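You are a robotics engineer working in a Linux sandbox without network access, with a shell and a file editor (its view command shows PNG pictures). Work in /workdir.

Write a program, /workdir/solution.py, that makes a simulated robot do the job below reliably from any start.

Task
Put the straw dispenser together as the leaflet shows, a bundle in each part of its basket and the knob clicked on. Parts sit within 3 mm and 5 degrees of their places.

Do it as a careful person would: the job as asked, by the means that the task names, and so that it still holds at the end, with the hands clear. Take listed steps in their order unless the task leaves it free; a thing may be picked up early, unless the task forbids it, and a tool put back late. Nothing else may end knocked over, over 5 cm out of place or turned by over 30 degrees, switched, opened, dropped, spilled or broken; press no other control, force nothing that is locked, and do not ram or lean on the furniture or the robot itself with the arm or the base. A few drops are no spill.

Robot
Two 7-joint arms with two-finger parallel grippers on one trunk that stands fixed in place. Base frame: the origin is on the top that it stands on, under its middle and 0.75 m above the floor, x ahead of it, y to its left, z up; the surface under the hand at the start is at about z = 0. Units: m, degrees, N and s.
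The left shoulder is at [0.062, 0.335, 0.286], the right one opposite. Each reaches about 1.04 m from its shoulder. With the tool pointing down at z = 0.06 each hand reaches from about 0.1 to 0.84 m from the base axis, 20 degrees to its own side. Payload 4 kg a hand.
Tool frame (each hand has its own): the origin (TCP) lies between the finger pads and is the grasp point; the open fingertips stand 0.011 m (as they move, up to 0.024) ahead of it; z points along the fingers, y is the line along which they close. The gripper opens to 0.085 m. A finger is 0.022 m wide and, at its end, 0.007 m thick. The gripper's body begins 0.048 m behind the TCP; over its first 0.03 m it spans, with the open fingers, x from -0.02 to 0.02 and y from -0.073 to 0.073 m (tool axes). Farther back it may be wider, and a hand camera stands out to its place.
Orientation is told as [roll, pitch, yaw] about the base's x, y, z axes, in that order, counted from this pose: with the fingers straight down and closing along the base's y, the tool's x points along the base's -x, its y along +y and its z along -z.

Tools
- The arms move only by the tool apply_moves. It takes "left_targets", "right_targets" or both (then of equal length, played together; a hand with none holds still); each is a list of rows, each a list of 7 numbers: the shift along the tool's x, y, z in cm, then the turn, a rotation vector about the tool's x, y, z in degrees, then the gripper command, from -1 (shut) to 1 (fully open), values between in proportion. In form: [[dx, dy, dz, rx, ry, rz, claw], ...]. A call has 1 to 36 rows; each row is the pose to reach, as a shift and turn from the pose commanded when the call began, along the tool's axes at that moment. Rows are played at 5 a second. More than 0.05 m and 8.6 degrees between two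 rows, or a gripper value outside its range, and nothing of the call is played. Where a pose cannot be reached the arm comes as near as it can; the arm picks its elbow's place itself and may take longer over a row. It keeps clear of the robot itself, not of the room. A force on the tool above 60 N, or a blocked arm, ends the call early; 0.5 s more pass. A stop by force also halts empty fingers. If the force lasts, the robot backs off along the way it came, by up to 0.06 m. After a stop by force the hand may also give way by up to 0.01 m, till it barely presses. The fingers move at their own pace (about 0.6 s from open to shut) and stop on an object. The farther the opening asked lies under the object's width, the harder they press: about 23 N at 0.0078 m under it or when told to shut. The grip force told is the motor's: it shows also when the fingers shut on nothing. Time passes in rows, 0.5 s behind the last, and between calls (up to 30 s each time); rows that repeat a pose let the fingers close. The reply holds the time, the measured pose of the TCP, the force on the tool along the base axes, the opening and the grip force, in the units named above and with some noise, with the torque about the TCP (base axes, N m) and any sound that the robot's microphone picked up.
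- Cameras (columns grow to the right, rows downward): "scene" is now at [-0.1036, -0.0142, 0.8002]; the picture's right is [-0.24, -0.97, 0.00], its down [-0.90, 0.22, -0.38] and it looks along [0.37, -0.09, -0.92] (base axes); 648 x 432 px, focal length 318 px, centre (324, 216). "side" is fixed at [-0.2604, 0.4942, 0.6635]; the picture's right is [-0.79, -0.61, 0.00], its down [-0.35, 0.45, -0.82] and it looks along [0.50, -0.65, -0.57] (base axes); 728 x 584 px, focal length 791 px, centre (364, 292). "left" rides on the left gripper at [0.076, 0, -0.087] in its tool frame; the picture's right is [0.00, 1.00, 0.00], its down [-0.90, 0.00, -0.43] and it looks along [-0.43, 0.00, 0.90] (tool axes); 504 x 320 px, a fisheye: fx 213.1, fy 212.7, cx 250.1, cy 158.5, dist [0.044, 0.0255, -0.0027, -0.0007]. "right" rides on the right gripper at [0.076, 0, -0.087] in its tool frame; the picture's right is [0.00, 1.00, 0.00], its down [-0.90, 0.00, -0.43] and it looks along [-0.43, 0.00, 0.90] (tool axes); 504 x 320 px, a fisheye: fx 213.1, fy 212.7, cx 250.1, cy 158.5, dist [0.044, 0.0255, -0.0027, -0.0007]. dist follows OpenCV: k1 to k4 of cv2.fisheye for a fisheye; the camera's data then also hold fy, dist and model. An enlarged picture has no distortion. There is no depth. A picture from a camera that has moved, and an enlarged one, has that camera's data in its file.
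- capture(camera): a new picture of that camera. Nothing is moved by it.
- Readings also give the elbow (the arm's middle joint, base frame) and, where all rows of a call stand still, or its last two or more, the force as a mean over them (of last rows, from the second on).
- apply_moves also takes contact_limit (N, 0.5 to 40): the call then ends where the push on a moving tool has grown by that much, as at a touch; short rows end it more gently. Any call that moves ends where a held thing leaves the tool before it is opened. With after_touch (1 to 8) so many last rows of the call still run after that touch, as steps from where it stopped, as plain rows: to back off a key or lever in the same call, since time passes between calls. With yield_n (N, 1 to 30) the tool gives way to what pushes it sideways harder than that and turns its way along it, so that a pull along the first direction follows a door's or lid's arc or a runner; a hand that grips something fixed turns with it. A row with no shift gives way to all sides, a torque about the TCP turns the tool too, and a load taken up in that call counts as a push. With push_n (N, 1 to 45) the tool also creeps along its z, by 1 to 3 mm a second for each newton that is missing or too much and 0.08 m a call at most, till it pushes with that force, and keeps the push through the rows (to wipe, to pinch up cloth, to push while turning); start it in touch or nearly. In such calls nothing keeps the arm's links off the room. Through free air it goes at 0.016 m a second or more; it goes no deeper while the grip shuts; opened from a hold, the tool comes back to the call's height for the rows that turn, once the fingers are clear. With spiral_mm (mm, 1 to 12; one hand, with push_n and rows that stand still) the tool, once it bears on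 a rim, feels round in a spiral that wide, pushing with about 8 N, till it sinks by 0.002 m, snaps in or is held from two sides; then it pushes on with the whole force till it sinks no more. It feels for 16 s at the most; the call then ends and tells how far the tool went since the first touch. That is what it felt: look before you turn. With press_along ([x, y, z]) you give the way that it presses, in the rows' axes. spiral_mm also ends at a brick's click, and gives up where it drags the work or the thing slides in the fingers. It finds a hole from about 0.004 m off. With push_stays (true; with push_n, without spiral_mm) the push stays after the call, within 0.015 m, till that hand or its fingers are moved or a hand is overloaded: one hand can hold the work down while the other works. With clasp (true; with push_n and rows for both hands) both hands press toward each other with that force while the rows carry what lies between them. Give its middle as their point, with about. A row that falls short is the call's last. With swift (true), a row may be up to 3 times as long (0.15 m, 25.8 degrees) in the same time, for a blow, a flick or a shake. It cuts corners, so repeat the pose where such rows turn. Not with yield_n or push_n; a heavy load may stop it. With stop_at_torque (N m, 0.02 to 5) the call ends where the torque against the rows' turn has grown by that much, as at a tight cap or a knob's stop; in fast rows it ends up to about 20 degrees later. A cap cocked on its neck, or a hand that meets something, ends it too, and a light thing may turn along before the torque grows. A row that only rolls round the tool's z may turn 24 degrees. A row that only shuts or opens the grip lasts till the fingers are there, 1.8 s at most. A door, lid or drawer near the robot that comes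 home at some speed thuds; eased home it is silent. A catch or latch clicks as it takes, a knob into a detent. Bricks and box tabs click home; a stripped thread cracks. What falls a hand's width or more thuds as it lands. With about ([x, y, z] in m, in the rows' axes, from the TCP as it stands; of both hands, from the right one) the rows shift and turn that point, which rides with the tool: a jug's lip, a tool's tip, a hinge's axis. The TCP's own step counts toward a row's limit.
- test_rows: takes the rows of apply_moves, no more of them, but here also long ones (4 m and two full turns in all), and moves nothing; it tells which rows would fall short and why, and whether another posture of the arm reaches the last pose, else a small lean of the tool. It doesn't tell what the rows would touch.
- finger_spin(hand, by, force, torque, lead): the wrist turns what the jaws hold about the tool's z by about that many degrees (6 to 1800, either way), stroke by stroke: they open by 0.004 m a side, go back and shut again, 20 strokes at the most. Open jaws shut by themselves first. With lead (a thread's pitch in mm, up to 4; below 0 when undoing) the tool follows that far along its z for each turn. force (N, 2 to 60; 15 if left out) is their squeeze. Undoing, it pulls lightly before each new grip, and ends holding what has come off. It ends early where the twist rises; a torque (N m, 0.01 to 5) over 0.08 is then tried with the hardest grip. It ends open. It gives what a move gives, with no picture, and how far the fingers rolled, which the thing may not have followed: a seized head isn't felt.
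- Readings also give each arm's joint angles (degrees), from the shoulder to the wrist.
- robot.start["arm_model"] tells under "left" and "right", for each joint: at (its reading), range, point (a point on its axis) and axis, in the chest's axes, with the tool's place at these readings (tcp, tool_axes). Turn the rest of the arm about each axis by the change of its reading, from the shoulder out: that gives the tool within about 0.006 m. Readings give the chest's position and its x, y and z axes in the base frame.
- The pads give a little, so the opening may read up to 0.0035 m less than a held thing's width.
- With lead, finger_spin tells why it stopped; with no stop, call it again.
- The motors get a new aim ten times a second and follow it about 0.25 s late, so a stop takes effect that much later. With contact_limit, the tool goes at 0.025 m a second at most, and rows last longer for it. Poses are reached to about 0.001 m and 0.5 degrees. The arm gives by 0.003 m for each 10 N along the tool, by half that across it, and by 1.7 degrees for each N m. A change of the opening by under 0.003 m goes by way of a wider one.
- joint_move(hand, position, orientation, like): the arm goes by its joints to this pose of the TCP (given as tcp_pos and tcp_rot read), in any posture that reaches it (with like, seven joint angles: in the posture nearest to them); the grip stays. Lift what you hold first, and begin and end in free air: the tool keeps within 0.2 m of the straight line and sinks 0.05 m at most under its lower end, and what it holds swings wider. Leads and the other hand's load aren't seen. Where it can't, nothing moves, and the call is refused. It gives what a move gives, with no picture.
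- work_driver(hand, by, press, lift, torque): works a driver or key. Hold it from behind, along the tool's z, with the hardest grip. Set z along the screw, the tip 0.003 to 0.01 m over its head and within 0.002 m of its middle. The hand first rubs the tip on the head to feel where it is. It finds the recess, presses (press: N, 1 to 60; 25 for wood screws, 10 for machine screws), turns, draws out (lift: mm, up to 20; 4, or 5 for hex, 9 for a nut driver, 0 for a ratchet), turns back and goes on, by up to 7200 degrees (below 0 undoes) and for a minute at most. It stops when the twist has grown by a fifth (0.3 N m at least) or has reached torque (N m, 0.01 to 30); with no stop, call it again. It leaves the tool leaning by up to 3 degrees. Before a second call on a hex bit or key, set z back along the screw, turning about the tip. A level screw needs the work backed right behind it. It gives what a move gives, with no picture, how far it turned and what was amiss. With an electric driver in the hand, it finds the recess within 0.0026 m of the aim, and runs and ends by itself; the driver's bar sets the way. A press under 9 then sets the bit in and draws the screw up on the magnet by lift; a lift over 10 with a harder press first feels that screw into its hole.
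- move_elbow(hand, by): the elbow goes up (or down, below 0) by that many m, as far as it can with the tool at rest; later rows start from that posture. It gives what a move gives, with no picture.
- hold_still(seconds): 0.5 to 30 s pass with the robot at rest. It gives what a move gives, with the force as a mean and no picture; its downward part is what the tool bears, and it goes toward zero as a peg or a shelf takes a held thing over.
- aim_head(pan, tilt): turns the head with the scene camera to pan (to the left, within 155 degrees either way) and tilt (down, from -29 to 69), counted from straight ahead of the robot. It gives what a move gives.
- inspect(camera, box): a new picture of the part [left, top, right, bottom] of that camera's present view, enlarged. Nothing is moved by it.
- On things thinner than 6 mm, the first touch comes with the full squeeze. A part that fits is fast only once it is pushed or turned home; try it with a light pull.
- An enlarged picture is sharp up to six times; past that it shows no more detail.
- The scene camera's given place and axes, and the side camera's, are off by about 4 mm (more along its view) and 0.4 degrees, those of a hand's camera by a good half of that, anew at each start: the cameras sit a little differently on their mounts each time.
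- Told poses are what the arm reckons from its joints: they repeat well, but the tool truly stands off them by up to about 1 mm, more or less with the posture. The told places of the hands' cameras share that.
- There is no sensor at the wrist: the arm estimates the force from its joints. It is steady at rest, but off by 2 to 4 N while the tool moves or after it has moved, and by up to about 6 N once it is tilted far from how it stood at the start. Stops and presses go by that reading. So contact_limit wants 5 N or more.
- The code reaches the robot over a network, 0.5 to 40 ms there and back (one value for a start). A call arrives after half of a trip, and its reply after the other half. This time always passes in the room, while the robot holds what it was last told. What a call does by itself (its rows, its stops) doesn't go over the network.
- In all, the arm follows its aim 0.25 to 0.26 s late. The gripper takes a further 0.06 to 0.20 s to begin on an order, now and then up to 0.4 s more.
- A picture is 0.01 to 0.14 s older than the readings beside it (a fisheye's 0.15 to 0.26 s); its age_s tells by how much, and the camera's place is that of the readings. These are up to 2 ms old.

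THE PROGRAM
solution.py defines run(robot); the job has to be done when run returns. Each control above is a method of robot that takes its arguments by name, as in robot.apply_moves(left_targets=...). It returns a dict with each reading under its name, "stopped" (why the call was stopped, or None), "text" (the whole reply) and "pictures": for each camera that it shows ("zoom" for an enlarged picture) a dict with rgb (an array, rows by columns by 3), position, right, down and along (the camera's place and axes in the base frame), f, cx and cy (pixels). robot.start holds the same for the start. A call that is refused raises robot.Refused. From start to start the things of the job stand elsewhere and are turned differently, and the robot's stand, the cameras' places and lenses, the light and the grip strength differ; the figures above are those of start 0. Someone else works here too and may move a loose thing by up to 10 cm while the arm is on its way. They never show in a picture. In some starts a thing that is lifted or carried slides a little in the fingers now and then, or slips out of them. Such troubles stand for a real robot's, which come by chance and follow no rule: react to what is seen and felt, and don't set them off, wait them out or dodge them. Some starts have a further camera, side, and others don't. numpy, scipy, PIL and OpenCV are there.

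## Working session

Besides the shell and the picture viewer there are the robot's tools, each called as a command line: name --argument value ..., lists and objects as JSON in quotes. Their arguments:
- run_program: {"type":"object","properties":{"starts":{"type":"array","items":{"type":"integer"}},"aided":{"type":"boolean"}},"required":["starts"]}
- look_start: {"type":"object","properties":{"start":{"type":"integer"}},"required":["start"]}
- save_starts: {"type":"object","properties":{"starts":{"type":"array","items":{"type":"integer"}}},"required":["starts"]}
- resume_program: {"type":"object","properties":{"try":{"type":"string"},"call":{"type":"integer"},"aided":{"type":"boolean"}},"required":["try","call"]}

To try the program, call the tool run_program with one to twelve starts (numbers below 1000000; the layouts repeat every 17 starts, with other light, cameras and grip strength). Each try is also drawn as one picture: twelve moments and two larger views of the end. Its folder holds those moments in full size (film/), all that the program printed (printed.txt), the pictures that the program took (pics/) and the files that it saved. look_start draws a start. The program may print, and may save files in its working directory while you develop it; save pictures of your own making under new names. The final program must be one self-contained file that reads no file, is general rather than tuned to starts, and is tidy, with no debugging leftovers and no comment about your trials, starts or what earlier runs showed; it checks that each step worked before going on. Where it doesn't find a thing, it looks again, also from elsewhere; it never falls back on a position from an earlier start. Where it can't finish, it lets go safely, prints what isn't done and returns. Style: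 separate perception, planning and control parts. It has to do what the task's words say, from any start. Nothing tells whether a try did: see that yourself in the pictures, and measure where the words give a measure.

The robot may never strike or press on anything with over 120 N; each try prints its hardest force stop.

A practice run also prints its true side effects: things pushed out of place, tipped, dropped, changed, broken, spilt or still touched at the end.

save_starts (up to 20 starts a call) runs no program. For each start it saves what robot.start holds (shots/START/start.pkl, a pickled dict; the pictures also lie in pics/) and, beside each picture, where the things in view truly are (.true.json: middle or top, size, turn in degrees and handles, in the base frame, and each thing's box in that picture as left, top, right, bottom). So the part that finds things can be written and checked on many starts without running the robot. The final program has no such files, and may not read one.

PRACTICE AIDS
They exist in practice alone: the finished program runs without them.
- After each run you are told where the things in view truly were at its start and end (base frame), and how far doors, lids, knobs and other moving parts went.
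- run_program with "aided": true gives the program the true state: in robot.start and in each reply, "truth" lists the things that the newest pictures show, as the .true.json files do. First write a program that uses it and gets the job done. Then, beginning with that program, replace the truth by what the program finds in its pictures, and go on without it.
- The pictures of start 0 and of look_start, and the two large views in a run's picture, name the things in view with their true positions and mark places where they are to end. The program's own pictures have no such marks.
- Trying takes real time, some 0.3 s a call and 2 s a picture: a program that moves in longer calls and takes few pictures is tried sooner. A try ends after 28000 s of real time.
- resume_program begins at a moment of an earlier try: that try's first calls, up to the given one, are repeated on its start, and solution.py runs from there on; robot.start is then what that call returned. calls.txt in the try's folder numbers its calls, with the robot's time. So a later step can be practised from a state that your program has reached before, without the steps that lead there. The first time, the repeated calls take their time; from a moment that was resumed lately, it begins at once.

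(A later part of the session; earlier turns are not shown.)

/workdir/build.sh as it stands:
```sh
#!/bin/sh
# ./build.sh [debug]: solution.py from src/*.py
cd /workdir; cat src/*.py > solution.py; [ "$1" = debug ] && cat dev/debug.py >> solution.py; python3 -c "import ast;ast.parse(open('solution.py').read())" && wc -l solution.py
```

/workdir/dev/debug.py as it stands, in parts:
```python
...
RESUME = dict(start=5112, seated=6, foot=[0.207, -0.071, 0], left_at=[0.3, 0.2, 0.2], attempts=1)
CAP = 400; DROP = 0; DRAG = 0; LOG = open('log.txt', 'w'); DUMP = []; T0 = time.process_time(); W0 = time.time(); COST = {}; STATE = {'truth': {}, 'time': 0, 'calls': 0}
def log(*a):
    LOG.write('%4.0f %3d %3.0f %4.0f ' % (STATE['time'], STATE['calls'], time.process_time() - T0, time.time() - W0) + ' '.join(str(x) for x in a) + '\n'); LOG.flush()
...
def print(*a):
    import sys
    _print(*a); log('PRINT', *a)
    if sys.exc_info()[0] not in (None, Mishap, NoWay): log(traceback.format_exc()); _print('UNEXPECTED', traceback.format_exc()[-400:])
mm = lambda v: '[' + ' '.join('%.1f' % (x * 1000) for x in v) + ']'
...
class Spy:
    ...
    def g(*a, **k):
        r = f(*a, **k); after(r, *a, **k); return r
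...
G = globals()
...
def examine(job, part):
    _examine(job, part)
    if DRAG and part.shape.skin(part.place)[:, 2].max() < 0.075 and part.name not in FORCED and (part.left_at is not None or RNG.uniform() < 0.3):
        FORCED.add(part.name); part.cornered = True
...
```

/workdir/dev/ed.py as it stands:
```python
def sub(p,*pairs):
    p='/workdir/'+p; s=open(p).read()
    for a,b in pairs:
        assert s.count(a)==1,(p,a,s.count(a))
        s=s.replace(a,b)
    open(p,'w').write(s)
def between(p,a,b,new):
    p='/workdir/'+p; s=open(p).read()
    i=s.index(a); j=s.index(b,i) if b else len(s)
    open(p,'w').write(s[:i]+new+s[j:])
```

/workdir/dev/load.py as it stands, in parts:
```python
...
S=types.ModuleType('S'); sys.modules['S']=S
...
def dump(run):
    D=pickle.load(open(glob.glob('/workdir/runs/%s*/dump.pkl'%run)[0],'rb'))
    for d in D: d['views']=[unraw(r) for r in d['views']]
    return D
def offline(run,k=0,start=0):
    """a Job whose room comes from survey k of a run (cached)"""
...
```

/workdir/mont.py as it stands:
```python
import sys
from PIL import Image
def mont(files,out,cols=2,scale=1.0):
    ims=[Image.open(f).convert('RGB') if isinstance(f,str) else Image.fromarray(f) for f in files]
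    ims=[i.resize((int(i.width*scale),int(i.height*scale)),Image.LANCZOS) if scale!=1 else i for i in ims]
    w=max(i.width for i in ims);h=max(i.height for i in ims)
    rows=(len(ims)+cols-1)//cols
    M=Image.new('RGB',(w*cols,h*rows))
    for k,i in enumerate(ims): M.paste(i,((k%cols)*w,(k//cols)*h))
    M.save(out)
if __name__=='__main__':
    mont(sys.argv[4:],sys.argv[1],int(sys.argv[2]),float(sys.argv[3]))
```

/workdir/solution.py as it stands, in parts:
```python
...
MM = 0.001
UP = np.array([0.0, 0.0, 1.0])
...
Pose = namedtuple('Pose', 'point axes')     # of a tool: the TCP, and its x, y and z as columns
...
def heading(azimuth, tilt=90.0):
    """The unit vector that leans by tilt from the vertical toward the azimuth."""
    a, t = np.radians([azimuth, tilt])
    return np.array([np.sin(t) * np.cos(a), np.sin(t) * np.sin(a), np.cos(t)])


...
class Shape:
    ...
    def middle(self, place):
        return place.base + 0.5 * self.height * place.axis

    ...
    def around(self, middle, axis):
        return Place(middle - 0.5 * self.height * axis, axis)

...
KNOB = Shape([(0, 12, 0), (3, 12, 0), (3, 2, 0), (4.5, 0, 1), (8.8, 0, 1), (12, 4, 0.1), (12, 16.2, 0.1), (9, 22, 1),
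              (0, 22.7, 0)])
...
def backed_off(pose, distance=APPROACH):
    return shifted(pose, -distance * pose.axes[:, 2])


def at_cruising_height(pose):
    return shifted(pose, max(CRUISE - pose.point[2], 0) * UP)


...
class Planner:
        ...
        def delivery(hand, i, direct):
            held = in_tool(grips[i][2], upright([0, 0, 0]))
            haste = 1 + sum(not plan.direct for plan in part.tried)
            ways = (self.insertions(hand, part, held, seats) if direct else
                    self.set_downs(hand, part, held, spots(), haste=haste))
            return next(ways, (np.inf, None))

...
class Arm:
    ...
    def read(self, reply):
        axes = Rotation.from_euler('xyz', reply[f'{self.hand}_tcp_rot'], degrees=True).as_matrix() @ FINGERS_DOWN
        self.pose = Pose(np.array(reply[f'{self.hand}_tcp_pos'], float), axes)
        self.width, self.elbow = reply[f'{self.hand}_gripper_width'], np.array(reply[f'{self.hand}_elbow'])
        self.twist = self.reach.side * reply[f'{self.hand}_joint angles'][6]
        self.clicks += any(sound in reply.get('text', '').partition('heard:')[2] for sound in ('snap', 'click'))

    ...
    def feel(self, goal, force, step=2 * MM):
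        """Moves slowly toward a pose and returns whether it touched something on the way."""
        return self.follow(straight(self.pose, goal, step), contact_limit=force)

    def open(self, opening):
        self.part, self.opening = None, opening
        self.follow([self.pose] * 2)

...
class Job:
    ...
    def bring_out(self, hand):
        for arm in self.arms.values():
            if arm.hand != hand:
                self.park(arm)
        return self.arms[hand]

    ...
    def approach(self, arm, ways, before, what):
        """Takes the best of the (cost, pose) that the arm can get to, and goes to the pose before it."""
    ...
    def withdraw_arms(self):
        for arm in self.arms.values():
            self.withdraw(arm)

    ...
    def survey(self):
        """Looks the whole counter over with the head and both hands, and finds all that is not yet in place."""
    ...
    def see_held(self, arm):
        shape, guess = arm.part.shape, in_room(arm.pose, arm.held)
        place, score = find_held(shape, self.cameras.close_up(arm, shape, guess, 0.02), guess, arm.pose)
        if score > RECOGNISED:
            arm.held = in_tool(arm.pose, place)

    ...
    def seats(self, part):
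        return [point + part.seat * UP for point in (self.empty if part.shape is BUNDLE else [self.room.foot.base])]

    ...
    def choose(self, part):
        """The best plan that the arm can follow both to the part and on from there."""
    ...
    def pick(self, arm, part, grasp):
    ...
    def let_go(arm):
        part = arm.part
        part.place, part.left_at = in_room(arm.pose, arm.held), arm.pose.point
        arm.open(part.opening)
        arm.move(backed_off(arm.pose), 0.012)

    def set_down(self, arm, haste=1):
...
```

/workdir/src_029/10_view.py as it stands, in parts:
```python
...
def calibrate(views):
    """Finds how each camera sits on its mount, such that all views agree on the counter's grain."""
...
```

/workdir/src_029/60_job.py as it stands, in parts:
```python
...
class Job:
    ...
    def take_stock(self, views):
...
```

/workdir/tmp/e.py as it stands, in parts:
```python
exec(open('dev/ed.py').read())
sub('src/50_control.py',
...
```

resume_program --try "031_start5112" --call 542 --aided true

```text
start 5112: the program ran to its end; ended at 1030 s after 95 calls; force stops 0; side effects: none; picture: runs/032_start5112/film.png
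truly, at the start (base frame, m): dispenser foot middle [0.207, -0.071, 0.011], turned 176.0 degrees; clear straw jar middle [0.334, -0.091, 0.059], turned -25.0 degrees; lift basket middle [0.071, 0.086, 0.076], turned -128.0 degrees; straw bundle middle [0.376, 0.262, 0.059], turned -93.0 degrees; straw bundle middle [0.374, 0.21, 0.059], turned -93.0 degrees; straw bundle middle [0.371, 0.158, 0.059], turned -93.0 degrees; domed lid middle [0.373, 0.042, 0.019], turned 6.0 degrees; lift knob middle [0.205, 0.058, 0.013], turned 26.0 degrees; straw dispenser leaflet middle [0.541, 0.033, 0.133], turned -88.0 degrees; standing paper napkin middle [0.349, -0.34, 0.09], its own corners [[0.348, -0.308, 0.04], [0.353, -0.372, 0.04], [0.355, -0.382, 0.138], [0.342, -0.298, 0.138]], 8% lying open; salt shaker middle [0.57, -0.3, 0.044], turned -90.0 degrees; full napkin box middle [0.35, -0.34, 0.035], turned -82.0 degrees; napkin box base middle [0.489, 0.404, 0.007], turned -98.0 degrees; boxed napkin stack middle [0.35, -0.34, 0.022]; full napkin box base middle [0.35, -0.34, 0.007], turned -82.0 degrees; straw board middle [0.324, 0.164, 0.02], turned -93.0 degrees
truly, at the end (base frame, m): dispenser foot middle [0.207, -0.071, 0.011], turned 176.0 degrees; clear straw jar middle [0.207, -0.072, 0.067], turned -40.0 degrees; lift basket middle [0.208, -0.071, 0.088], turned -162.0 degrees; straw bundle middle [0.2, -0.079, 0.066], turned -149.0 degrees; straw bundle middle [0.221, -0.075, 0.066], turned -145.0 degrees; straw bundle middle [0.204, -0.059, 0.066], turned -55.0 degrees; domed lid middle [0.208, -0.071, 0.131], turned 24.0 degrees; lift knob middle [0.208, -0.071, 0.164], turned 20.0 degrees; standing paper napkin middle [0.349, -0.34, 0.09], its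 own corners [[0.348, -0.308, 0.04], [0.353, -0.372, 0.04], [0.355, -0.382, 0.138], [0.342, -0.298, 0.138]], 8% lying open; napkin wrapper middle [0.288, 0.638, 0.019]; open paper napkin middle [0.34, -0.58, 0.001], its own corners [[0.243, -0.468, 0.0], [0.228, -0.677, 0.0], [0.437, -0.692, 0.0], [0.452, -0.483, 0.0]], 100% lying open; spray bottle trigger middle [0.602, -0.695, 0.225], turned to -0.0 degrees (shut 0.0, open 20.0); napkin stack middle [0.285, 0.646, 0.017]; full napkin box middle [0.35, -0.34, 0.035], turned -82.0 degrees
truly, parts that move: spray bottle trigger turns from 0 (shut) to 20 (open) degrees: -0 at the start, -0 to -0 on the way, -0 at the end
The dispenser is together.
```

```bash
cd /workdir; cut -c1-170 runs/032_start5112/log.txt | grep -v "survey \(foot\|jar\|basket\|lid\)" | head -70
```

```text
 869   1   0  423     joint l [270.1 499.8 399.8] F [0.4, 0.3, 0.0] w 84.8 q [-38, -6, 1, 95, 0, 91, -89] 
 870   2   0  424     joint r [249.7 -579.6 400.3] F [0.7, -1.0, 1.6] w 0.0 q [-51, 0, 2, 90, 0, 90, -8] 
 900  24   1  471     joint l [270.0 500.4 400.3] F [0.4, 0.0, -1.1] w 84.8 q [-35, -6, 4, 95, 0, 91, -76] 
 924  37   1  500 ELBOW off right [-142.0 215.8 -102.8] [-0.0351, -0.0639, 0.5979]
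 926  38   1  503     elbow by 0.10 [0.0599, -0.2341, 0.6959] [-100, -12, -140, 115, -10, 56, -64] 
 926  39  17  520 survey knob [109.9 148.0 11.3] tilt 89.2 (err [-0.1 -1.0 -0.7] tilt 90) 0.55
 947  45  18  548 pin knob [110.6 149.2 11.2] tilt 89.0 (err [0.6 0.2 -0.8] tilt 90) 0.71 2
 955  52  19  563 pin knob [110.4 149.2 10.3] tilt 90.5 (err [0.4 0.2 -1.7] tilt 90) 0.68 4
 955  53  20  567 plan knob right direct tilt 16 twist -142 slant 75 cost 0.02 to [220.2 -83.8 167.8]
 961  56  20  573 sight_dispenser lid [208.1 -70.6 130.9] tilt 0.0 (err [0.1 0.4 -0.1] tilt 0) 0.77 moved [0.2 0.2 0.0]
 971  59  20  587     apply r [129.0 159.5 110.7] F [0.3, 0.1, 3.3] w 42.0 q [-94, -46, -156, 81, -27, 72, 155] 
 973  60  20  590     apply r [128.5 159.8 88.1] F [-0.1, 0.2, 2.2] w 42.0 q [-94, -48, -157, 82, -28, 69, 156] 
 976  64  20  595 pick knob [109.8 148.7 12.3] tilt 90.5 (err [-0.2 -0.3 0.3] tilt 90) 0.79 moved [-0.6 -0.5 0.2]
 980  66  20  599     apply r [113.1 150.4 29.4] F [2.0, -0.4, 3.0] w 42.0 q [-94, -52, -159, 86, -31, 61, 158] 
 984  70  20  604 grip knob 23.6
 986  72  21  609 held knob [123.4 156.5 69.6] tilt 90.5 (err [0.4 0.5 -0.4] tilt 90) 0.70 moved [-0.3 0.4 0.4] 0.0
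1001  78  21  637     elbow by 0.06 [0.352, -0.2859, 0.5858] [-175, -44, -163, 133, -54, 87, 4] 
1001  79  21  638 dispenser_is_there lid [212.5 -68.1 130.7] tilt 0.0 (err [4.5 2.9 -0.3] tilt 0) 0.24 moved [4.4 2.5 -0.2]
1001  80  21  640 held knob [208.5 -69.4 193.7] tilt 0.2 (err [0.5 0.6 -1.3] tilt 1) 0.76 moved [1.2 -0.9 0.3] 0.0
1008  84  21  649     apply r [215.8 -86.0 168.1] F [-0.8, -1.6, 2.3] w 23.6 q [-162, -54, -145, 133, -57, 98, 16] heard: snap stopped in row 12 (right hand): touch; the 
1020  93  22  667 pin knob [208.3 -70.5 162.0] tilt 0.0 (err [0.3 0.5 -2.0] tilt 0) 0.85 2
1020  93  22  667 CHECK knob True
1030  95  22  677     joint r [250.4 -580.1 400.3] F [2.9, -0.5, 2.0] w 41.7 q [-75, 1, -23, 89, 0, 91, 22] 
1030  95  22  677 PRINT The dispenser is together.
1030  95  22  677 END {'joint_move': (4, 14), 'aim_head': (1, 1), 'hold_still': (1, 1), 'capture': (1, 1), 'inspect': (25, 30), 'apply_moves': (52, 157), 'move_elbow': (2
```

```bash
cd /workdir && sed -i 's/^RESUME = dict.*/RESUME = None/; s/^CAP = 400;/CAP = 560;/' dev/debug.py && cat > dev/corner.py <<'E'

def exercise(job):
    job.survey(); knob = job.parts[6]; P = job.planner; all_grips = Planner.grips
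    def restricted(only, f):
        Planner.grips = staticmethod(lambda part: (g for g in all_grips(part) if only(g)))
        try: return f()
        finally: Planner.grips = staticmethod(all_grips)
    def take(only=lambda g: True):
        job.examine(knob); plan = restricted(only, lambda: job.choose(knob))
        arm = job.bring_out(plan.hand); job.pick(arm, knob, plan.grasp); return arm
    ends = lambda g: np.isinf(g[1])
    if abs(knob.place.axis[2]) > 0.5:
        leans, knob.leans, knob.steepest = knob.leans, (90,), -1
        job.set_down(take(lambda g: 40 < g[1] < 140)); knob.leans, knob.steepest = leans, 90
    arm = take(ends)
    for cycle in range(3):
        for _ in range(6):
            side = RNG.choice([1, -1]); a = RNG.uniform(-10, 70); r = RNG.uniform(0.066, 0.08)
            c = np.array([0.062, -0.335 * side, 0.012]) + r * heading(a * side)
            knob.place = KNOB.around(c, heading((a + 90 + RNG.uniform(-25, 25)) * side))
            plans = restricted(ends, lambda: [p for p in islice(P.plans(knob, job.seats(knob), arm.hand), 12) if p.hand == arm.hand])
            job.see_held(arm)
            ways = [(0, Pose(c + MM * UP - p.grasp.axes @ KNOB.middle(arm.held), p.grasp.axes)) for p in plans]
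            log('TARGET', mm(c), arm.hand, len(ways))
            try: pose = job.approach(arm, iter(ways), lambda p: at_cruising_height(backed_off(p)), 'corner it'); break
            except NoWay as e: print(e)
        else: return job.set_down(arm)
        arm.feel(backed_off(pose), 9, 4 * MM); arm.feel(pose, 6, 3 * MM); job.let_go(arm); knob.left_at = np.array([0.3, 0, 0.2])
        job.withdraw_arms(); job.survey(); arm = take()
        if abs(arm.held.axis[1]) < 0.7 or cycle == 1: job.set_down(arm); arm = take(ends)
def _run(job):
    try: exercise(job)
    except Mishap as e: print('MISHAP', e)
Job.run = _run
E
./build.sh debug; cat dev/corner.py >> solution.py
```

```text
2146 solution.py
```

run_program --starts '[5103,5109,5118,5125]' --aided true

```text
start 5103: the program ran to its end; ended at 156 s after 85 calls; force stops 0; side effects: none; picture: runs/033_start5103/film.png
truly, at the start (base frame, m): dispenser foot middle [0.36, -0.186, 0.011], turned 122.0 degrees; clear straw jar middle [0.285, 0.369, 0.059], turned 18.0 degrees; lift basket middle [0.159, 0.271, 0.076], turned 97.0 degrees; straw bundle middle [0.378, 0.261, 0.059], turned -90.0 degrees; straw bundle middle [0.378, 0.209, 0.059], turned -90.0 degrees; straw bundle middle [0.377, 0.157, 0.059], turned -90.0 degrees; domed lid middle [0.089, 0.051, 0.011], turned -93.0 degrees; lift knob middle [0.435, 0.052, 0.012], turned 98.0 degrees; straw dispenser leaflet middle [0.555, 0.021, 0.133], turned -90.0 degrees; straw board middle [0.329, 0.161, 0.02], turned -90.0 degrees; napkin box middle [0.631, 0.343, 0.03], turned -110.0 degrees; standing paper napkin middle [0.349, -0.34, 0.09], its own corners [[0.348, -0.308, 0.04], [0.353, -0.372, 0.04], [0.355, -0.382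, 0.138], [0.342, -0.298, 0.138]], 8% lying open; napkin box base middle [0.484, 0.404, 0.007], turned -104.0 degrees; salt shaker middle [0.57, -0.3, 0.044], turned -90.0 degrees; full napkin box middle [0.35, -0.34, 0.035], turned -82.0 degrees; boxed napkin stack middle [0.35, -0.34, 0.022]
truly, at the end (base frame, m): dispenser foot middle [0.36, -0.186, 0.011], turned 122.0 degrees; clear straw jar middle [0.285, 0.369, 0.059], turned 18.0 degrees; lift basket middle [0.159, 0.271, 0.076], turned 97.0 degrees; straw bundle middle [0.378, 0.261, 0.059], turned -90.0 degrees; straw bundle middle [0.378, 0.209, 0.059], turned -90.0 degrees; straw bundle middle [0.377, 0.157, 0.059], turned -90.0 degrees; domed lid middle [0.089, 0.051, 0.011], turned -93.0 degrees; lift knob middle [0.241, -0.15, 0.012], turned 90.0 degrees; standing paper napkin middle [0.349, -0.34, 0.09], its own corners [[0.348, -0.308, 0.04], [0.353, -0.372, 0.04], [0.355, -0.382, 0.138], [0.342, -0.298, 0.138]], 8% lying open; full napkin box middle [0.35, -0.34, 0.035], turned -82.0 degrees; boxed napkin stack middle [0.35, -0.34, 0.022]; full napkin box base middle [0.35, -0.34, 0.007], turned -82.0 degrees; straw board middle [0.329, 0.161, 0.02], turned -90.0 degrees; straw dispenser leaflet middle [0.557, 0.021, 0.133], turned -90.0 degrees; salt shaker middle [0.57, -0.3, 0.044], turned -90.0 degrees; pepper shaker middle [0.58, -0.37, 0.044], turned -90.0 degrees
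truly, parts that move: spray bottle trigger turns from 0 (shut) to 20 (open) degrees: -0 at the start, -0 to -0 on the way, -0 at the end
the left hand finds no way to corner it
the left hand finds no way to corner it
the left hand finds no way to corner it
the left hand finds no way to corner it
the left hand finds no way to corner it
the left hand finds no way to corner it

start 5109: the program ran to its end; ended at 112 s after 49 calls; force stops 0; side effects: none; picture: runs/033_start5109/film.png
truly, at the start (base frame, m): dispenser foot middle [0.308, -0.121, 0.011], turned 92.0 degrees; clear straw jar middle [0.282, 0.242, 0.067], turned 44.0 degrees; lift basket middle [0.336, 0.353, 0.076], turned -109.0 degrees; straw bundle middle [0.358, 0.265, 0.059], turned -90.0 degrees; straw bundle middle [0.358, 0.213, 0.059], turned -90.0 degrees; straw bundle middle [0.358, 0.161, 0.059], turned -90.0 degrees; domed lid middle [0.356, -0.019, 0.011], turned -2.0 degrees; lift knob middle [0.214, -0.121, 0.012], turned 158.0 degrees; straw dispenser leaflet middle [0.532, 0.029, 0.133], turned -86.0 degrees; napkin box base middle [0.498, 0.389, 0.007], turned -97.0 degrees; standing paper napkin middle [0.349, -0.34, 0.09], its own corners [[0.348, -0.308, 0.04], [0.353, -0.372, 0.04], [0.355, -0.382, 0.138], [0.342, -0.298, 0.138]], 8% lying open; straw board middle [0.31, 0.165, 0.02], turned -90.0 degrees; napkin box middle [0.651, 0.347, 0.03], turned -103.0 degrees; full napkin box middle [0.35, -0.34, 0.035], turned -82.0 degrees; boxed napkin stack middle [0.35, -0.34, 0.022]; full napkin box base middle [0.35, -0.34, 0.007], turned -82.0 degrees
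truly, at the end (base frame, m): dispenser foot middle [0.308, -0.121, 0.011], turned 92.0 degrees; clear straw jar middle [0.282, 0.242, 0.067], turned 44.0 degrees; lift basket middle [0.336, 0.353, 0.076], turned -109.0 degrees; straw bundle middle [0.358, 0.265, 0.059], turned -90.0 degrees; straw bundle middle [0.358, 0.213, 0.059], turned -90.0 degrees; straw bundle middle [0.358, 0.161, 0.059], turned -90.0 degrees; domed lid middle [0.356, -0.019, 0.011], turned -2.0 degrees; lift knob middle [0.214, -0.121, 0.012], turned 158.0 degrees; standing paper napkin middle [0.349, -0.34, 0.09], its own corners [[0.348, -0.308, 0.04], [0.353, -0.372, 0.04], [0.355, -0.382, 0.138], [0.342, -0.298, 0.138]], 8% lying open; full napkin box middle [0.35, -0.34, 0.035], turned -82.0 degrees; boxed napkin stack middle [0.35, -0.34, 0.022]; full napkin box base middle [0.35, -0.34, 0.007], turned -82.0 degrees; straw dispenser leaflet middle [0.532, 0.029, 0.133], turned -86.0 degrees; salt shaker middle [0.57, -0.3, 0.044], turned -90.0 degrees; pepper shaker middle [0.58, -0.37, 0.044], turned -90.0 degrees; straw board middle [0.31, 0.165, 0.02], turned -90.0 degrees
truly, parts that move: spray bottle trigger turns from 0 (shut) to 20 (open) degrees: -0 at the start, -0 to -0 on the way, -0 at the end
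Traceback (most recent call last):
  File "solution.py", line 2144, in run
    job.run()
    ~~~~~~~^^
  File "solution.py", line 2178, in _run
    try: exercise(job)
         ~~~~~~~~^^^^^
  File "solution.py", line 2160, in exercise
    job.set_down(take(lambda g: 40 < g[1] < 140)); knob.leans, knob.steepest = leans, 90
                 ~~~~^^^^^^^^^^^^^^^^^^^^^^^^^^^
  File "solution.py", line 2156, in take
    arm = job.bring_out(plan.hand); job.pick(arm, knob, plan.grasp); return arm
                        ^^^^^^^^^
AttributeError: 'NoneType' object has no attribute 'hand'

start 5118: the program ran to its end; ended at 106 s after 47 calls; force stops 0; side effects: none; picture: runs/033_start5118/film.png
truly, at the start (base frame, m): dispenser foot middle [0.302, -0.241, 0.011], turned 129.0 degrees; clear straw jar middle [0.245, 0.013, 0.067], turned -99.0 degrees; lift basket middle [0.238, -0.107, 0.076], turned 49.0 degrees; straw bundle middle [0.358, 0.165, 0.059], turned -90.0 degrees; straw bundle middle [0.358, 0.113, 0.059], turned -90.0 degrees; straw bundle middle [0.358, 0.061, 0.059], turned -90.0 degrees; domed lid middle [0.108, 0.146, 0.011], turned -166.0 degrees; lift knob middle [0.447, 0.155, 0.012], turned -149.0 degrees; straw dispenser leaflet middle [0.521, -0.13, 0.133], turned -91.0 degrees; standing paper napkin middle [0.349, -0.44, 0.09], its own corners [[0.348, -0.408, 0.04], [0.353, -0.472, 0.04], [0.355, -0.482, 0.138], [0.342, -0.398, 0.138]], 8% lying open; salt shaker middle [0.57, -0.4, 0.044], turned -90.0 degrees; full napkin box middle [0.35, -0.44, 0.035], turned -82.0 degrees; boxed napkin stack middle [0.35, -0.44, 0.022]; pepper shaker middle [0.58, -0.47, 0.044], turned -90.0 degrees; full napkin box base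 middle [0.35, -0.44, 0.007], turned -82.0 degrees; straw board middle [0.31, 0.065, 0.02], turned -90.0 degrees
truly, at the end (base frame, m): dispenser foot middle [0.302, -0.241, 0.011], turned 129.0 degrees; clear straw jar middle [0.245, 0.013, 0.067], turned -99.0 degrees; lift basket middle [0.238, -0.107, 0.076], turned 49.0 degrees; straw bundle middle [0.358, 0.165, 0.059], turned -90.0 degrees; straw bundle middle [0.358, 0.113, 0.059], turned -90.0 degrees; straw bundle middle [0.358, 0.061, 0.059], turned -90.0 degrees; domed lid middle [0.108, 0.146, 0.011], turned -166.0 degrees; lift knob middle [0.447, 0.155, 0.012], turned -149.0 degrees; straw board middle [0.31, 0.065, 0.02], turned -90.0 degrees; straw dispenser leaflet middle [0.521, -0.13, 0.133], turned -91.0 degrees; napkin box base middle [0.489, 0.286, 0.007], turned -90.0 degrees; napkin box middle [0.646, 0.261, 0.03], turned -97.0 degrees; napkin wrapper middle [0.288, 0.538, 0.019]; napkin stack middle [0.285, 0.546, 0.017]
truly, parts that move: spray bottle trigger turns from 0 (shut) to 20 (open) degrees: -0 at the start, -0 to -0 on the way, -0 at the end
Traceback (most recent call last):
  File "solution.py", line 2144, in run
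    job.run()
    ~~~~~~~^^
  File "solution.py", line 2178, in _run
    try: exercise(job)
         ~~~~~~~~^^^^^
  File "solution.py", line 2160, in exercise
    job.set_down(take(lambda g: 40 < g[1] < 140)); knob.leans, knob.steepest = leans, 90
                 ~~~~^^^^^^^^^^^^^^^^^^^^^^^^^^^
  File "solution.py", line 2156, in take
    arm = job.bring_out(plan.hand); job.pick(arm, knob, plan.grasp); return arm
                        ^^^^^^^^^
AttributeError: 'NoneType' object has no attribute 'hand'

start 5125: the program ran to its end; ended at 115 s after 51 calls; force stops 0; side effects: none; picture: runs/033_start5125/film.png
truly, at the start (base frame, m): dispenser foot middle [0.268, -0.188, 0.011], turned -93.0 degrees; clear straw jar middle [0.267, -0.07, 0.059], turned -155.0 degrees; lift basket middle [0.134, 0.1, 0.076], turned 56.0 degrees; straw bundle middle [0.358, 0.265, 0.059], turned -90.0 degrees; straw bundle middle [0.358, 0.213, 0.059], turned -90.0 degrees; straw bundle middle [0.358, 0.161, 0.059], turned -90.0 degrees; domed lid middle [0.237, 0.266, 0.019], turned 155.0 degrees; lift knob middle [0.184, -0.096, 0.012], turned -133.0 degrees; napkin box base middle [0.466, 0.384, 0.007], turned -83.0 degrees; straw dispenser leaflet middle [0.534, -0.006, 0.133], turned -86.0 degrees; straw board middle [0.31, 0.165, 0.02], turned -90.0 degrees; napkin box middle [0.624, 0.378, 0.03], turned -90.0 degrees; standing paper napkin middle [0.349, -0.34, 0.09], its own corners [[0.348, -0.308, 0.04], [0.353, -0.372, 0.04], [0.355, -0.382, 0.138], [0.342, -0.298, 0.138]], 8% lying open; salt shaker middle [0.57, -0.3, 0.044], turned -90.0 degrees; full napkin box middle [0.35, -0.34, 0.035], turned -82.0 degrees; boxed napkin stack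 middle [0.35, -0.34, 0.022]
truly, at the end (base frame, m): dispenser foot middle [0.268, -0.188, 0.011], turned -93.0 degrees; clear straw jar middle [0.267, -0.07, 0.059], turned -155.0 degrees; lift basket middle [0.134, 0.1, 0.076], turned 56.0 degrees; straw bundle middle [0.358, 0.265, 0.059], turned -90.0 degrees; straw bundle middle [0.358, 0.213, 0.059], turned -90.0 degrees; straw bundle middle [0.358, 0.161, 0.059], turned -90.0 degrees; domed lid middle [0.237, 0.266, 0.019], turned 155.0 degrees; lift knob middle [0.184, -0.096, 0.012], turned -133.0 degrees; standing paper napkin middle [0.349, -0.34, 0.09], its own corners [[0.348, -0.308, 0.04], [0.353, -0.372, 0.04], [0.355, -0.382, 0.138], [0.342, -0.298, 0.138]], 8% lying open; straw board middle [0.31, 0.165, 0.02], turned -90.0 degrees; full napkin box middle [0.35, -0.34, 0.035], turned -82.0 degrees; boxed napkin stack middle [0.35, -0.34, 0.022]; full napkin box base middle [0.35, -0.34, 0.007], turned -82.0 degrees; straw dispenser leaflet middle [0.534, -0.006, 0.133], turned -86.0 degrees; spray bottle trigger middle [0.602, -0.695, 0.225], turned to -0.0 degrees (shut 0.0, open 20.0); open paper napkin middle [0.34, -0.58, 0.001], its own corners [[0.243, -0.468, 0.0], [0.228, -0.677, 0.0], [0.437, -0.692, 0.0], [0.452, -0.483, 0.0]], 100% lying open
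truly, parts that move: spray bottle trigger turns from 0 (shut) to 20 (open) degrees: -0 at the start, -0 to -0 on the way, -0 at the end
Traceback (most recent call last):
  File "solution.py", line 2144, in run
    job.run()
    ~~~~~~~^^
  File "solution.py", line 2178, in _run
    try: exercise(job)
         ~~~~~~~~^^^^^
  File "solution.py", line 2160, in exercise
    job.set_down(take(lambda g: 40 < g[1] < 140)); knob.leans, knob.steepest = leans, 90
                 ~~~~^^^^^^^^^^^^^^^^^^^^^^^^^^^
  File "solution.py", line 2156, in take
    arm = job.bring_out(plan.hand); job.pick(arm, knob, plan.grasp); return arm
                        ^^^^^^^^^
AttributeError: 'NoneType' object has no attribute 'hand'
```

```bash
cd /workdir && cut -c1-200 runs/033_start5103/log.txt | grep -v "survey \(foot\|jar\|basket\|lid\|bundle\)" | sed -n '3,70p'
```

```text
  28  20   0   38     elbow by 0.04 [-0.0131, 0.2942, 0.699] [-32, -10, -57, 106, -9, 79, -84] 
  36  25   0   51 ELBOW off left [267.7 145.4 -139.8] [0.339, 0.473, 0.5668]
  39  26   0   53     elbow by 0.14 [0.1049, 0.3661, 0.703] [-28, 9, -72, 124, 10, 54, 69] 
  45  29   0   61     joint l [270.2 499.9 399.9] F [0.0, -1.0, -1.0] w 85.3 q [-41, -6, -2, 95, 0, 91, 91] 
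  70  43   1   96     elbow by 0.04 [0.156, -0.314, 0.695] [13, 14, -44, 115, 11, 56, 68] 
  70  44  46  188 survey knob [433.9 50.7 9.7] tilt 86.7 (err [-1.1 -1.3 -2.3] tilt 90) 0.35
 105  50  47  225 pin knob [432.6 51.8 10.0] tilt 89.7 (err [-2.4 -0.2 -2.0] tilt 90) 0.62 2
 111  56  48  236 pin knob [433.1 51.8 10.5] tilt 91.5 (err [-1.9 -0.2 -1.5] tilt 90) 0.61 4
 120  58  49  246     joint r [249.6 -579.9 399.9] F [0.4, 0.7, -0.1] w 85.3 q [-46, 0, 7, 90, 0, 90, -3] 
 120  59  49  246 plan knob left staged tilt 2 twist 47 slant 90 cost 0.67 to [240.0 -150.0 35.6]
 130  62  49  256     apply l [435.6 52.2 111.7] F [1.5, 0.2, -0.5] w 41.8 q [17, 38, -29, 97, 21, 52, 28] 
 131  63  49  258     apply l [435.1 52.2 95.9] F [-0.4, -1.5, -1.2] w 41.8 q [18, 40, -28, 98, 22, 49, 26] 
 132  65  49  261 pick knob [434.1 51.8 12.1] tilt 91.5 (err [-0.9 -0.2 0.1] tilt 90) 0.66 moved [1.0 0.1 -0.0]
 136  67  49  267     apply l [433.2 51.8 35.8] F [-2.2, -0.6, -1.2] w 41.8 q [20, 45, -25, 100, 25, 41, 24] 
 141  71  49  273 grip knob 23.8
 142  73  50  279 held knob [435.8 52.3 71.6] tilt 91.5 (err [-0.2 0.3 -0.4] tilt 90) 0.77 moved [-0.4 -0.6 0.4] 0.0
 142  73  50  279 TARGET [122.2 307.7 12.0] left 0
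 142  73  50  279 PRINT the left hand finds no way to corner it
 142  74  50  281 held knob [435.9 52.3 71.7] tilt 91.5 (err [-0.1 0.3 -0.3] tilt 90) 0.78 moved [0.1 0.0 -0.1] 0.0
 142  74  50  281 TARGET [118.0 299.7 12.0] left 0
 142  74  50  281 PRINT the left hand finds no way to corner it
 142  75  50  283 held knob [435.8 52.4 71.5] tilt 91.5 (err [-0.2 0.4 -0.5] tilt 90) 0.76 moved [-0.1 0.0 0.2] 0.0
 142  75  50  283 TARGET [128.9 310.8 12.0] left 0
 142  75  50  283 PRINT the left hand finds no way to corner it
 142  76  51  284 held knob [435.8 52.3 71.7] tilt 91.5 (err [-0.2 0.3 -0.3] tilt 90) 0.78 moved [0.1 -0.0 -0.1] 0.0
 142  76  51  284 TARGET [108.3 281.9 12.0] left 0
 142  76  51  284 PRINT the left hand finds no way to corner it
 142  77  51  286 held knob [435.8 52.3 71.7] tilt 91.5 (err [-0.2 0.3 -0.3] tilt 90) 0.79 moved [0.0 0.0 -0.0] 0.0
 142  77  51  286 TARGET [105.4 270.7 12.0] left 0
 142  77  51  286 PRINT the left hand finds no way to corner it
 142  78  51  288 held knob [435.8 52.4 71.5] tilt 91.5 (err [-0.2 0.4 -0.5] tilt 90) 0.76 moved [-0.1 -0.0 0.2] 0.0
 142  78  51  288 TARGET [125.4 316.4 12.0] left 0
 142  78  51  288 PRINT the left hand finds no way to corner it
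 148  81  52  297 held knob [240.9 -150.6 46.6] tilt 90.0 (err [-0.1 0.4 0.6] tilt 88) 0.78 moved [0.2 0.0 -0.6] 0.0
 150  82  52  300     apply l [239.2 -150.4 47.9] F [-1.1, 0.7, 0.3] w 23.8 q [55, 48, -25, 91, 25, 47, 1] 
 153  83  52  304     apply l [240.2 -150.2 36.0] F [-1.4, 1.5, 3.0] w 23.8 q [55, 49, -24, 91, 25, 46, 1] 
 156  85  52  309 END {'apply_moves': (43, 121), 'joint_move': (4, 16), 'aim_head': (1, 1), 'hold_still': (1, 1), 'capture': (1, 1), 'inspect': (26, 34), 'move_elbow': (3, 7), 'test_rows': (6, 30)}
```

```bash
cd /workdir && python3 - <<'E'
exec(open('dev/ed.py').read())
sub('dev/corner.py',("knob.leans, (90,), -1","knob.leans, (76,), -1"),("for _ in range(6):","for k in range(8):"),
("side = RNG.choice([1, -1]);","side = (1, -1)[(k // 2 + cycle + FIRST) % 2];"),
("    ends = lambda g","    FIRST = int(RNG.integers(2))\n    ends = lambda g"),
("knob.steepest = leans, 90\n    arm = take(ends)","knob.steepest = leans, 90\n        job.withdraw_arms(); job.survey()\n    arm = take(ends)"),
("            job.see_held(arm)\n",""),
("    for cycle in range(3):\n","    for cycle in range(3):\n        job.see_held(arm)\n"),
("if abs(arm.held.axis[1]) < 0.7 or cycle == 1:","if abs(arm.held.axis[1]) < 0.7 or cycle == 0:"))
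E
sed -i 's/^CAP = 560;/CAP = 640;/' dev/debug.py; ./build.sh debug; cat dev/corner.py >> solution.py
cat > tmp/t54.py <<'E'
exec(open('dev/load.py').read())
for run in ('033_start5109','033_start5118','033_start5125'):
    job=offline(run); knob=job.parts[6]; P=job.planner; G=S.Planner.grips
    knob.leans,knob.steepest=(76,),-1
    S.Planner.grips=staticmethod(lambda part:(g for g in G(part) if 40<g[1]<140))
    p=next(P.plans(knob,job.seats(knob),'left'),None); print(run,knob.place.axis,p and (p.hand,p.delivery.point))
    S.Planner.grips=staticmethod(G)
E
timeout 280 python3 tmp/t54.py; grep pin runs/033_start51{09,18,25}/log.txt
```

```text
2146 solution.py
033_start5109 [-0.01  0.03  1.  ] None
033_start5118 [-0.05 -0.03  1.  ] None
033_start5125 [-0.    0.03  1.  ] ('left', array([ 0.15, -0.24,  0.03]))
runs/033_start5109/log.txt: 112  49 205  373 pin knob [213.5 -119.7 10.6] tilt 0.0 (err [-0.5 1.3 -1.4] tilt 0) 0.73 2
runs/033_start5118/log.txt: 106  47  46  222 pin knob [447.0 155.4 10.3] tilt 0.0 (err [0.0 0.4 -1.7] tilt 0) 0.66 2
runs/033_start5125/log.txt: 115  51  46  234 pin knob [184.1 -97.1 11.0] tilt 0.0 (err [0.1 -1.1 -1.0] tilt 0) 0.75 2
```

```bash
cd /workdir && cut -c1-150 runs/033_start5109/log.txt | grep -v "^ *File\|^    " | head -40; sed -n 10,31p src/20_shape.py
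```

```text
   4   1   0    4     joint l [269.7 499.9 399.7] F [-1.1, 0.3, -1.9] w 85.3 q [-40, -6, -1, 95, 0, 91, 91] 
   9   3   0   10     joint r [249.7 -579.4 400.0] F [-0.5, -0.1, 1.4] w 85.3 q [-35, -1, 18, 90, 0, 90, 90] 
  43  26   0   59     joint l [269.3 500.0 399.7] F [-0.2, 0.8, -0.4] w 85.3 q [-44, -6, -4, 95, 0, 91, 78] 
  67  40 204  329 survey foot [308.3 -121.3 11.0] tilt 0.0 (err [0.3 -0.3 0.0] tilt 0) 0.52
  67  40 204  329 survey jar [281.7 242.9 67.8] tilt 0.2 (err [-0.3 0.9 0.8] tilt 0) 0.33
  67  40 204  329 survey basket [336.1 354.8 74.3] tilt 0.3 (err [0.1 1.8 -1.7] tilt 0) 0.45
  67  40 204  330 survey bundle [360.8 267.5 59.7] tilt 6.2 (err [2.8 2.5 0.7] tilt 0) 0.38
  67  40 204  330 survey bundle [358.2 162.0 58.6] tilt 0.9 (err [0.2 1.0 -0.4] tilt 0) 0.36
  67  40 204  330 survey bundle [358.3 213.8 58.9] tilt 0.6 (err [0.3 0.8 -0.1] tilt 0) 0.34
  67  40 204  330 survey lid [356.3 -18.4 11.2] tilt 1.5 (err [0.3 0.6 0.2] tilt 0) 0.65
  67  40 204  330 survey knob [214.0 -121.0 11.2] tilt 1.8 (err [-0.0 0.0 -0.8] tilt 0) 0.56
 103  42 204  360     joint r [249.8 -580.5 399.7] F [-1.6, 1.2, 0.2] w 85.3 q [-59, 0, -6, 89, 0, 91, 68] 
 112  49 205  373 pin knob [213.5 -119.7 10.6] tilt 0.0 (err [-0.5 1.3 -1.4] tilt 0) 0.73 2
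 112  49 206  374 plan knob NONE
 112  49 206  374 Traceback (most recent call last):
AttributeError: 'NoneType' object has no attribute 'hand'

 112  49 206  374 END {'joint_move': (4, 22), 'apply_moves': (24, 88), 'aim_head': (1, 2), 'hold_still': (1, 1), 'capture': (1, 1), 'inspect': (16, 20
        self.corners = np.array(profile, float)[:, :2] * MM
        self.creases = np.array(profile, float)[:, 2]
        self.radius, self.height = self.corners.max(axis=0)
        self.outline, self.clear, self.channel, self.blank = outline, clear, channel, np.array(blank) * MM
        self.detail = (0.7 if channel == 'red' else 0.25) * MM      # how closely the profile suits the real edges
        self.contours = {}
        extent = np.array([self.height + 2 * self.RIM, self.radius + self.RIM])
        section = np.zeros(np.int32(extent / self.CELL), np.uint8)
        cv2.fillPoly(section, [np.int32(np.round((self.corners + [0, self.RIM]) / self.CELL))], 1)
        outside, inside = map(ndimage.distance_transform_edt, (1 - section, section))
        self.distances = self.CELL * (outside - inside)
        self.girths = self.CELL * (section * np.arange(section.shape[1]))[section.any(axis=1)].max(axis=1)

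    def middle(self, place):
        return place.base + 0.5 * self.height * place.axis

    def top(self, place):
        return place.base + self.height * place.axis

    def around(self, middle, axis):
        return Place(middle - 0.5 * self.height * axis, axis)
```

```bash
cd /workdir && cat > tmp/t55.py <<'E'
exec(open('dev/load.py').read())
job=S.Job(types.SimpleNamespace(start=pickle.load(open('/workdir/shots/0/start.pkl','rb'))))
V=[d for d in dump('033_start5109') if d['tag']=='survey'][0]['views']; job.first_sight=V[0]
t=time.process_time(); job.take_stock(V); print('stock',time.process_time()-t)
t=time.process_time(); print(S.calibrate(V)); print('cal',time.process_time()-t)
E
timeout 400 python3 tmp/t55.py; grep -n "def calibrate" -A48 src/10_view.py
```

```text
stock 202.601588394
{'left': array([ 0.  , -0.  ,  0.  ,  0.  ,  0.01, -0.03]), 'right': array([ 0.  , -0.  ,  0.  ,  0.01,  0.01, -0.03]), 'scene': array([-0.  , -0.  ,  0.  ,  0.  , -0.02, -0.03])}
cal 6.826815477999986
181:def calibrate(views):
182-    """Finds how each camera sits on its mount, such that all views agree on the counter's grain."""
183-    cameras = sorted({view.camera for view in views})
184-    spread = np.array([[2.5 * MM] * 3 + [0.25] * 3 if c in HANDS else [5 * MM] * 3 + [0.4] * 3 for c in cameras])
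185-    posture = np.array([0.3 * MM] * 3 + [0.04] * 3)
186-    corner = np.array([WORK_AREA[0][0], WORK_AREA[1][0]])
187-
188-    def apply(x):
189-        mounts = dict(zip(cameras, x[:spread.size].reshape(-1, 6) * spread))
190-        for view, own in zip(views, x[spread.size:].reshape(-1, 6)):
191-            view.correct(mounts[view.camera] + own * posture)
192-        return mounts
193-
194-    def misfit(x):
195-        apply(x)
196-        gaps = np.concatenate([(a.on_level(at_a) - b.on_level(at_b))[:, :2] for a, b, at_a, at_b in pairs]) / MM
197-        squares = np.sum(gaps ** 2, axis=1, keepdims=True) + 1e-9
198-        return np.concatenate([(gaps * np.sqrt(np.log1p(squares / 0.3) / squares)).ravel(), x])
199-
200-    x = np.zeros(spread.size + 6 * len(views))
201-    for reach in (20, 4):
202-        textures = [counter_texture(view, level_grid(MM), MM) for view in views]
203-        pairs = []
204-        for i, j in zip(*np.triu_indices(len(views), 1)):
205-            cells = np.array(list(match_texture(textures[i], textures[j], reach)))
206-            if len(cells):
207-                points = np.pad(corner + cells * MM, [(0, 0), (0, 0), (0, 1)])
208-                pairs.append((views[i], views[j], views[i].pixels(points[:, 0]), views[j].pixels(points[:, 1])))
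209-        if pairs:
210-            x = least_squares(misfit, x, max_nfev=25, ftol=1e-4).x
211-    return apply(x)
212-
```

```bash
cd /workdir && cat > tmp/t55.py <<'E'
exec(open('dev/load.py').read())
import cProfile,pstats
job=S.Job(types.SimpleNamespace(start=pickle.load(open('/workdir/shots/0/start.pkl','rb'))))
V=[d for d in dump('033_start5109') if d['tag']=='survey'][0]['views']; job.first_sight=V[0]
cProfile.run('job.take_stock(V)','tmp/prof'); pstats.Stats('tmp/prof').sort_stats('cumtime').print_stats(14)
E
timeout 400 python3 tmp/t55.py | cut -c1-130 | tail -22; grep -n "^def search" -B62 -A42 src/30_find.py
```

```text
         16169321 function calls (16169311 primitive calls) in 145.006 seconds

   Ordered by: cumulative time
   List reduced from 378 to 14 due to restriction <14>

   ncalls  tottime  percall  cumtime  percall filename:lineno(function)
        1    0.000    0.000  145.006  145.006 {built-in method builtins.exec}
        1    0.000    0.000  145.005  145.005 <string>:1(<module>)
        1    0.000    0.000  145.005  145.005 S:1696(take_stock)
        6    0.004    0.001  142.184   23.697 S:553(search)
     4797    2.318    0.000  137.466    0.029 S:377(likeness)
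       48    2.859    0.060  122.535    2.553 S:513(sweep)
    42686   58.211    0.001   77.500    0.002 S:117(support)
    42411   30.814    0.001   50.067    0.001 S:364(edges)
      310    0.005    0.000   18.743    0.060 S:534(best_fits)
      264    0.104    0.000   17.280    0.065 S:390(climb)
      262    0.005    0.000   16.985    0.065 S:405(fit)
     2358    0.010    0.000   16.751    0.007 S:415(<lambda>)
    42833   15.252    0.000   15.252    0.000 {remap}
   348278   10.152    0.000   10.152    0.000 {method 'reduce' of 'numpy.ufunc' objects}


59-def changed_cells(before, after):
60-    """The cells of the counter at which two views from one place differ by more than their exposure."""
61-    cells = level_grid(SEARCH_STEP, 0.012)
62-    old, new = (view.sample(cv2.GaussianBlur(np.log(view.rgb + np.float32(10)), (0, 0), 2), cells)
63-                for view in (before, after))
64-    change = np.uint8(np.clip(128 + 100 * (new - old), 0, 255))
65-    change = cv2.absdiff(change, cv2.medianBlur(change, 51)).max(axis=2)
66-    return ndimage.binary_dilation(cv2.GaussianBlur(change, (0, 0), 2) > 15, iterations=5)
67-
68-
69-def at_points(cells, points):
70-    """The values that the search cells have under these points."""
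71-    index = (np.reshape(points, (-1, 3))[:, :2] - np.array(WORK_AREA)[:, 0]) / SEARCH_STEP
72-    return ndimage.map_coordinates(np.float32(cells), index.T, order=1).reshape(np.shape(points)[:-1])
73-
74-
75-def resting_axes(shape, tilts, step):
76-    """Axes at these tilts, all round, between which the part's ends move by about a step."""
77-    counts = 1 + np.int32(np.pi * np.hypot(shape.height, 2 * shape.radius) * np.sin(np.radians(tilts)) / step)
78-    return [heading(360 * k / count, tilt) for tilt, count in zip(tilts, counts) for k in range(count)]
79-
80-
81-def sweep(shape, view, tilts, weights, keep=40):
82-    """Tries a shape at rest on the cells with a weight, in one view. Returns the middles and axes of the best peaks."""
83-    cells = level_grid(SEARCH_STEP)
84-    tried = (weights > 0) & view.shows(cells, margin=-0.1)
85-    best, middles, axes = np.full(tried.shape, -1.0), cells.copy(), np.zeros(cells.shape)
86-    for axis in resting_axes(shape, tilts, 9 * MM):
87-        raised = cells + shape.resting(axis, BOARD_TOP / 2) * UP
88-        scores = np.full(tried.shape, -1.0)
89-        scores[tried] = likeness(shape, [view], raised[tried], np.tile(axis, (tried.sum(), 1)), 1.7 * MM, 4)
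90-        better = scores > best
91-        best[better], middles[better], axes[better] = scores[better], raised[better], axis
92-    peaks = (best == ndimage.maximum_filter(best, 5)) & (best > 0.1)
93-    order = np.argsort(-(best * weights)[peaks])[:keep]
94-    return middles[peaks][order], axes[peaks][order]
95-
96-
97-def nearness(point, points):
98-    """How far to trust places for a thing that stood at a point, and that someone may have shifted."""
99-    return np.interp(np.linalg.norm((points - point)[..., :2], axis=-1), [0.01, 0.03, 0.15, 0.16], [1, 0.75, 0.75, 0])
100-
101-
102-def best_fits(shape, views, middles, axes, count, weights=1.0):
103-    """Fits a shape from the likeliest few of the given places. Yields (place, likeness)."""
104-    for i in np.argsort(-weights * likeness(shape, views, middles, axes, 2.5 * MM, 2))[:count]:
105-        start = shape.around(middles[i], axes[i])
106-        yield fit(shape, views, start, np.diag([2, 2, 4]) * MM, 5 * axes_around(start.axis).T[:2],
107-                  blur=2.5 * MM, finest=0.8 * MM, rounds=8)
108-
109-
110-def find_stuck(shape, views, low, high):
111-    """The likeliest place of a part that has stuck on its way down from one point to another, with its likeness."""
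112-    across = np.arange(-15, 15.1, 3) * MM
113-    bases = low + grid(across, across, np.arange(0, high[2] - low[2] + 6 * MM, 6 * MM))
114-    axes = np.array(resting_axes(shape, [0, 8, 16, 24], 9 * MM))
115-    middles = (bases[:, None] + 0.5 * shape.height * axes).reshape(-1, 3)
116-    axes = np.tile(axes, (len(bases), 1))
117-    leads = np.argsort(-likeness(shape, views[:1], middles, axes, 1.7 * MM, 4))[:1000]
118-    return max(best_fits(shape, views, middles[leads], axes[leads], 4), key=lambda entry: entry[1])
119-
120-
121:def search(shape, tilts, views, trust, wanted=1):
122-    """The likeliest places of a part on the counter, as (place, score), the best first. Trust tells for points,
123-    from 0 to 1, whether its middle may be there. The search widens from upright places in the first view
124-    to any tilt in any view, till it is content."""
125-    hint = colour_hint(shape, views)
126-    weights = hint * trust(level_grid(SEARCH_STEP, 0.012))
127-    stages = ((views[:1], [0], 0.45), (views[:1], tilts, 0.34), (views[1:], [0], 0.34), (views[1:], tilts, 1.0))
128-    found = []
129-    for leads, tried_tilts, enough in stages:
130-        for lead in leads:
131-            middles, axes = sweep(shape, lead, tried_tilts, weights)
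132-            for place, score in best_fits(shape, views, middles, axes, 2 + 2 * wanted, at_points(weights, middles)):
133-                middle = shape.middle(place)
134-                weight = trust(middle) * at_points(hint, middle)
135-                if score > 0.18 and weight > 0 and middle[2] > shape.resting(place.axis, -5 * MM):
136-                    found.append((place, score * weight))
137-        ranked, found = sorted(found, key=lambda entry: -entry[1]), []
138-        for place, score in ranked:
139-            core = place.base + np.linspace(0, shape.height, 7)[:, None] * place.axis
140-            if not any(encloses(shape, other, core, 6 * MM).any() for other, _ in found):
141-                found.append((place, score))
142-        if len(found) >= wanted and found[wanted - 1][1] > enough:
143-            break
144-    for view in views:
145-        view.edge_fields.clear()    # they take much memory
146-    return found[:wanted]
147-
148-
149-def aligned(shape, views, place):
150-    """The views, each shifted by the little that its told place is off, so that they agree on the part."""
151-    fits = (fit(shape, [view], place, 0.7 * MM * view.across(place.base), blur=1.2 * MM, rounds=6) for view in views)
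152-    return [view.shifted(place.base - seen.base) for view, (seen, _) in zip(views, fits)]
153-
154-
155-def likely_turns(shape, tilts, views, middle, count=4):
156-    """The axes at which a squat part near this point suits the views best, each view at its own best shift."""
157-    axes = np.array(resting_axes(shape, [0, *tilts], 3 * MM))
158-    offsets = grid(*[np.arange(-6, 6.1, 1.5) * MM] * 2)
159-    scores = np.zeros(len(axes))
160-    for view in views:
161-        middles = middle + offsets @ view.across(middle)
162-        scores += [likeness(shape, [view], middles, np.tile(axis, (len(middles), 1)), MM, 2).max() for axis in axes]
163-    chosen = []
```

```bash
cd /workdir; python3 - <<'E'
import json,glob
for k in range(17):
    T={}
    for f in glob.glob(f'shots/{k}/pics/*.true.json'):
        d=json.load(open(f)); d=d if isinstance(d,list) else d.get('things',d)
        for t in d: T[t['name']]=t
    n=T.get('lift knob')
    print(k, n and (n.get('centre'),n.get('tilt')), [(m[-6:],T[m]['centre'][:2]) for m in ('dispenser foot','clear straw jar','lift basket','domed lid') if m in T and T[m]['centre'][0]<0.26 and abs(T[m]['centre'][1])>0.15])
E
```

```text
0 ([0.252, 0.029, 0.02], 0) [('basket', [0.149, 0.186])]
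1 ([0.447, 0.155, 0.012], 0) []
2 ([0.327, 0.343, 0.012], 0) [('r foot', [0.192, -0.181]), ('ed lid', [0.077, 0.21])]
3 ([0.435, 0.052, 0.012], 90) [('basket', [0.159, 0.271])]
4 ([0.225, 0.217, 0.02], 0) [('ed lid', [0.164, 0.317])]
5 ([0.179, -0.053, 0.012], 0) [('aw jar', [0.229, 0.353])]
6 ([0.134, 0.235, 0.02], 0) []
7 ([0.365, 0.197, 0.012], 90) [('ed lid', [0.214, 0.196])]
8 ([0.184, -0.096, 0.012], 0) [('ed lid', [0.237, 0.266])]
9 ([0.214, -0.121, 0.012], 0) []
10 ([0.325, 0.342, 0.012], 0) []
11 ([0.246, 0.057, 0.02], 0) [('r foot', [0.207, -0.29]), ('basket', [0.099, -0.157])]
12 ([0.205, 0.058, 0.013], 120) []
13 ([0.231, 0.293, 0.02], 0) [('ed lid', [0.242, 0.197])]
14 ([0.267, 0.047, 0.02], 0) [('basket', [0.174, 0.214])]
15 ([0.335, -0.138, 0.012], 0) [('r foot', [0.241, -0.272])]
16 ([0.193, 0.293, 0.012], 0) [('basket', [0.128, 0.219])]
```

```bash
cd /workdir && sed -i 's/abs(knob.place.axis\[2\]) > 0.5/abs(knob.place.axis[2]) > 0.7/' dev/corner.py; sed -i 's/^CAP = 640;/CAP = 520;/' dev/debug.py; ./build.sh debug; cat dev/corner.py >> solution.py
```

```text
2146 solution.py
```

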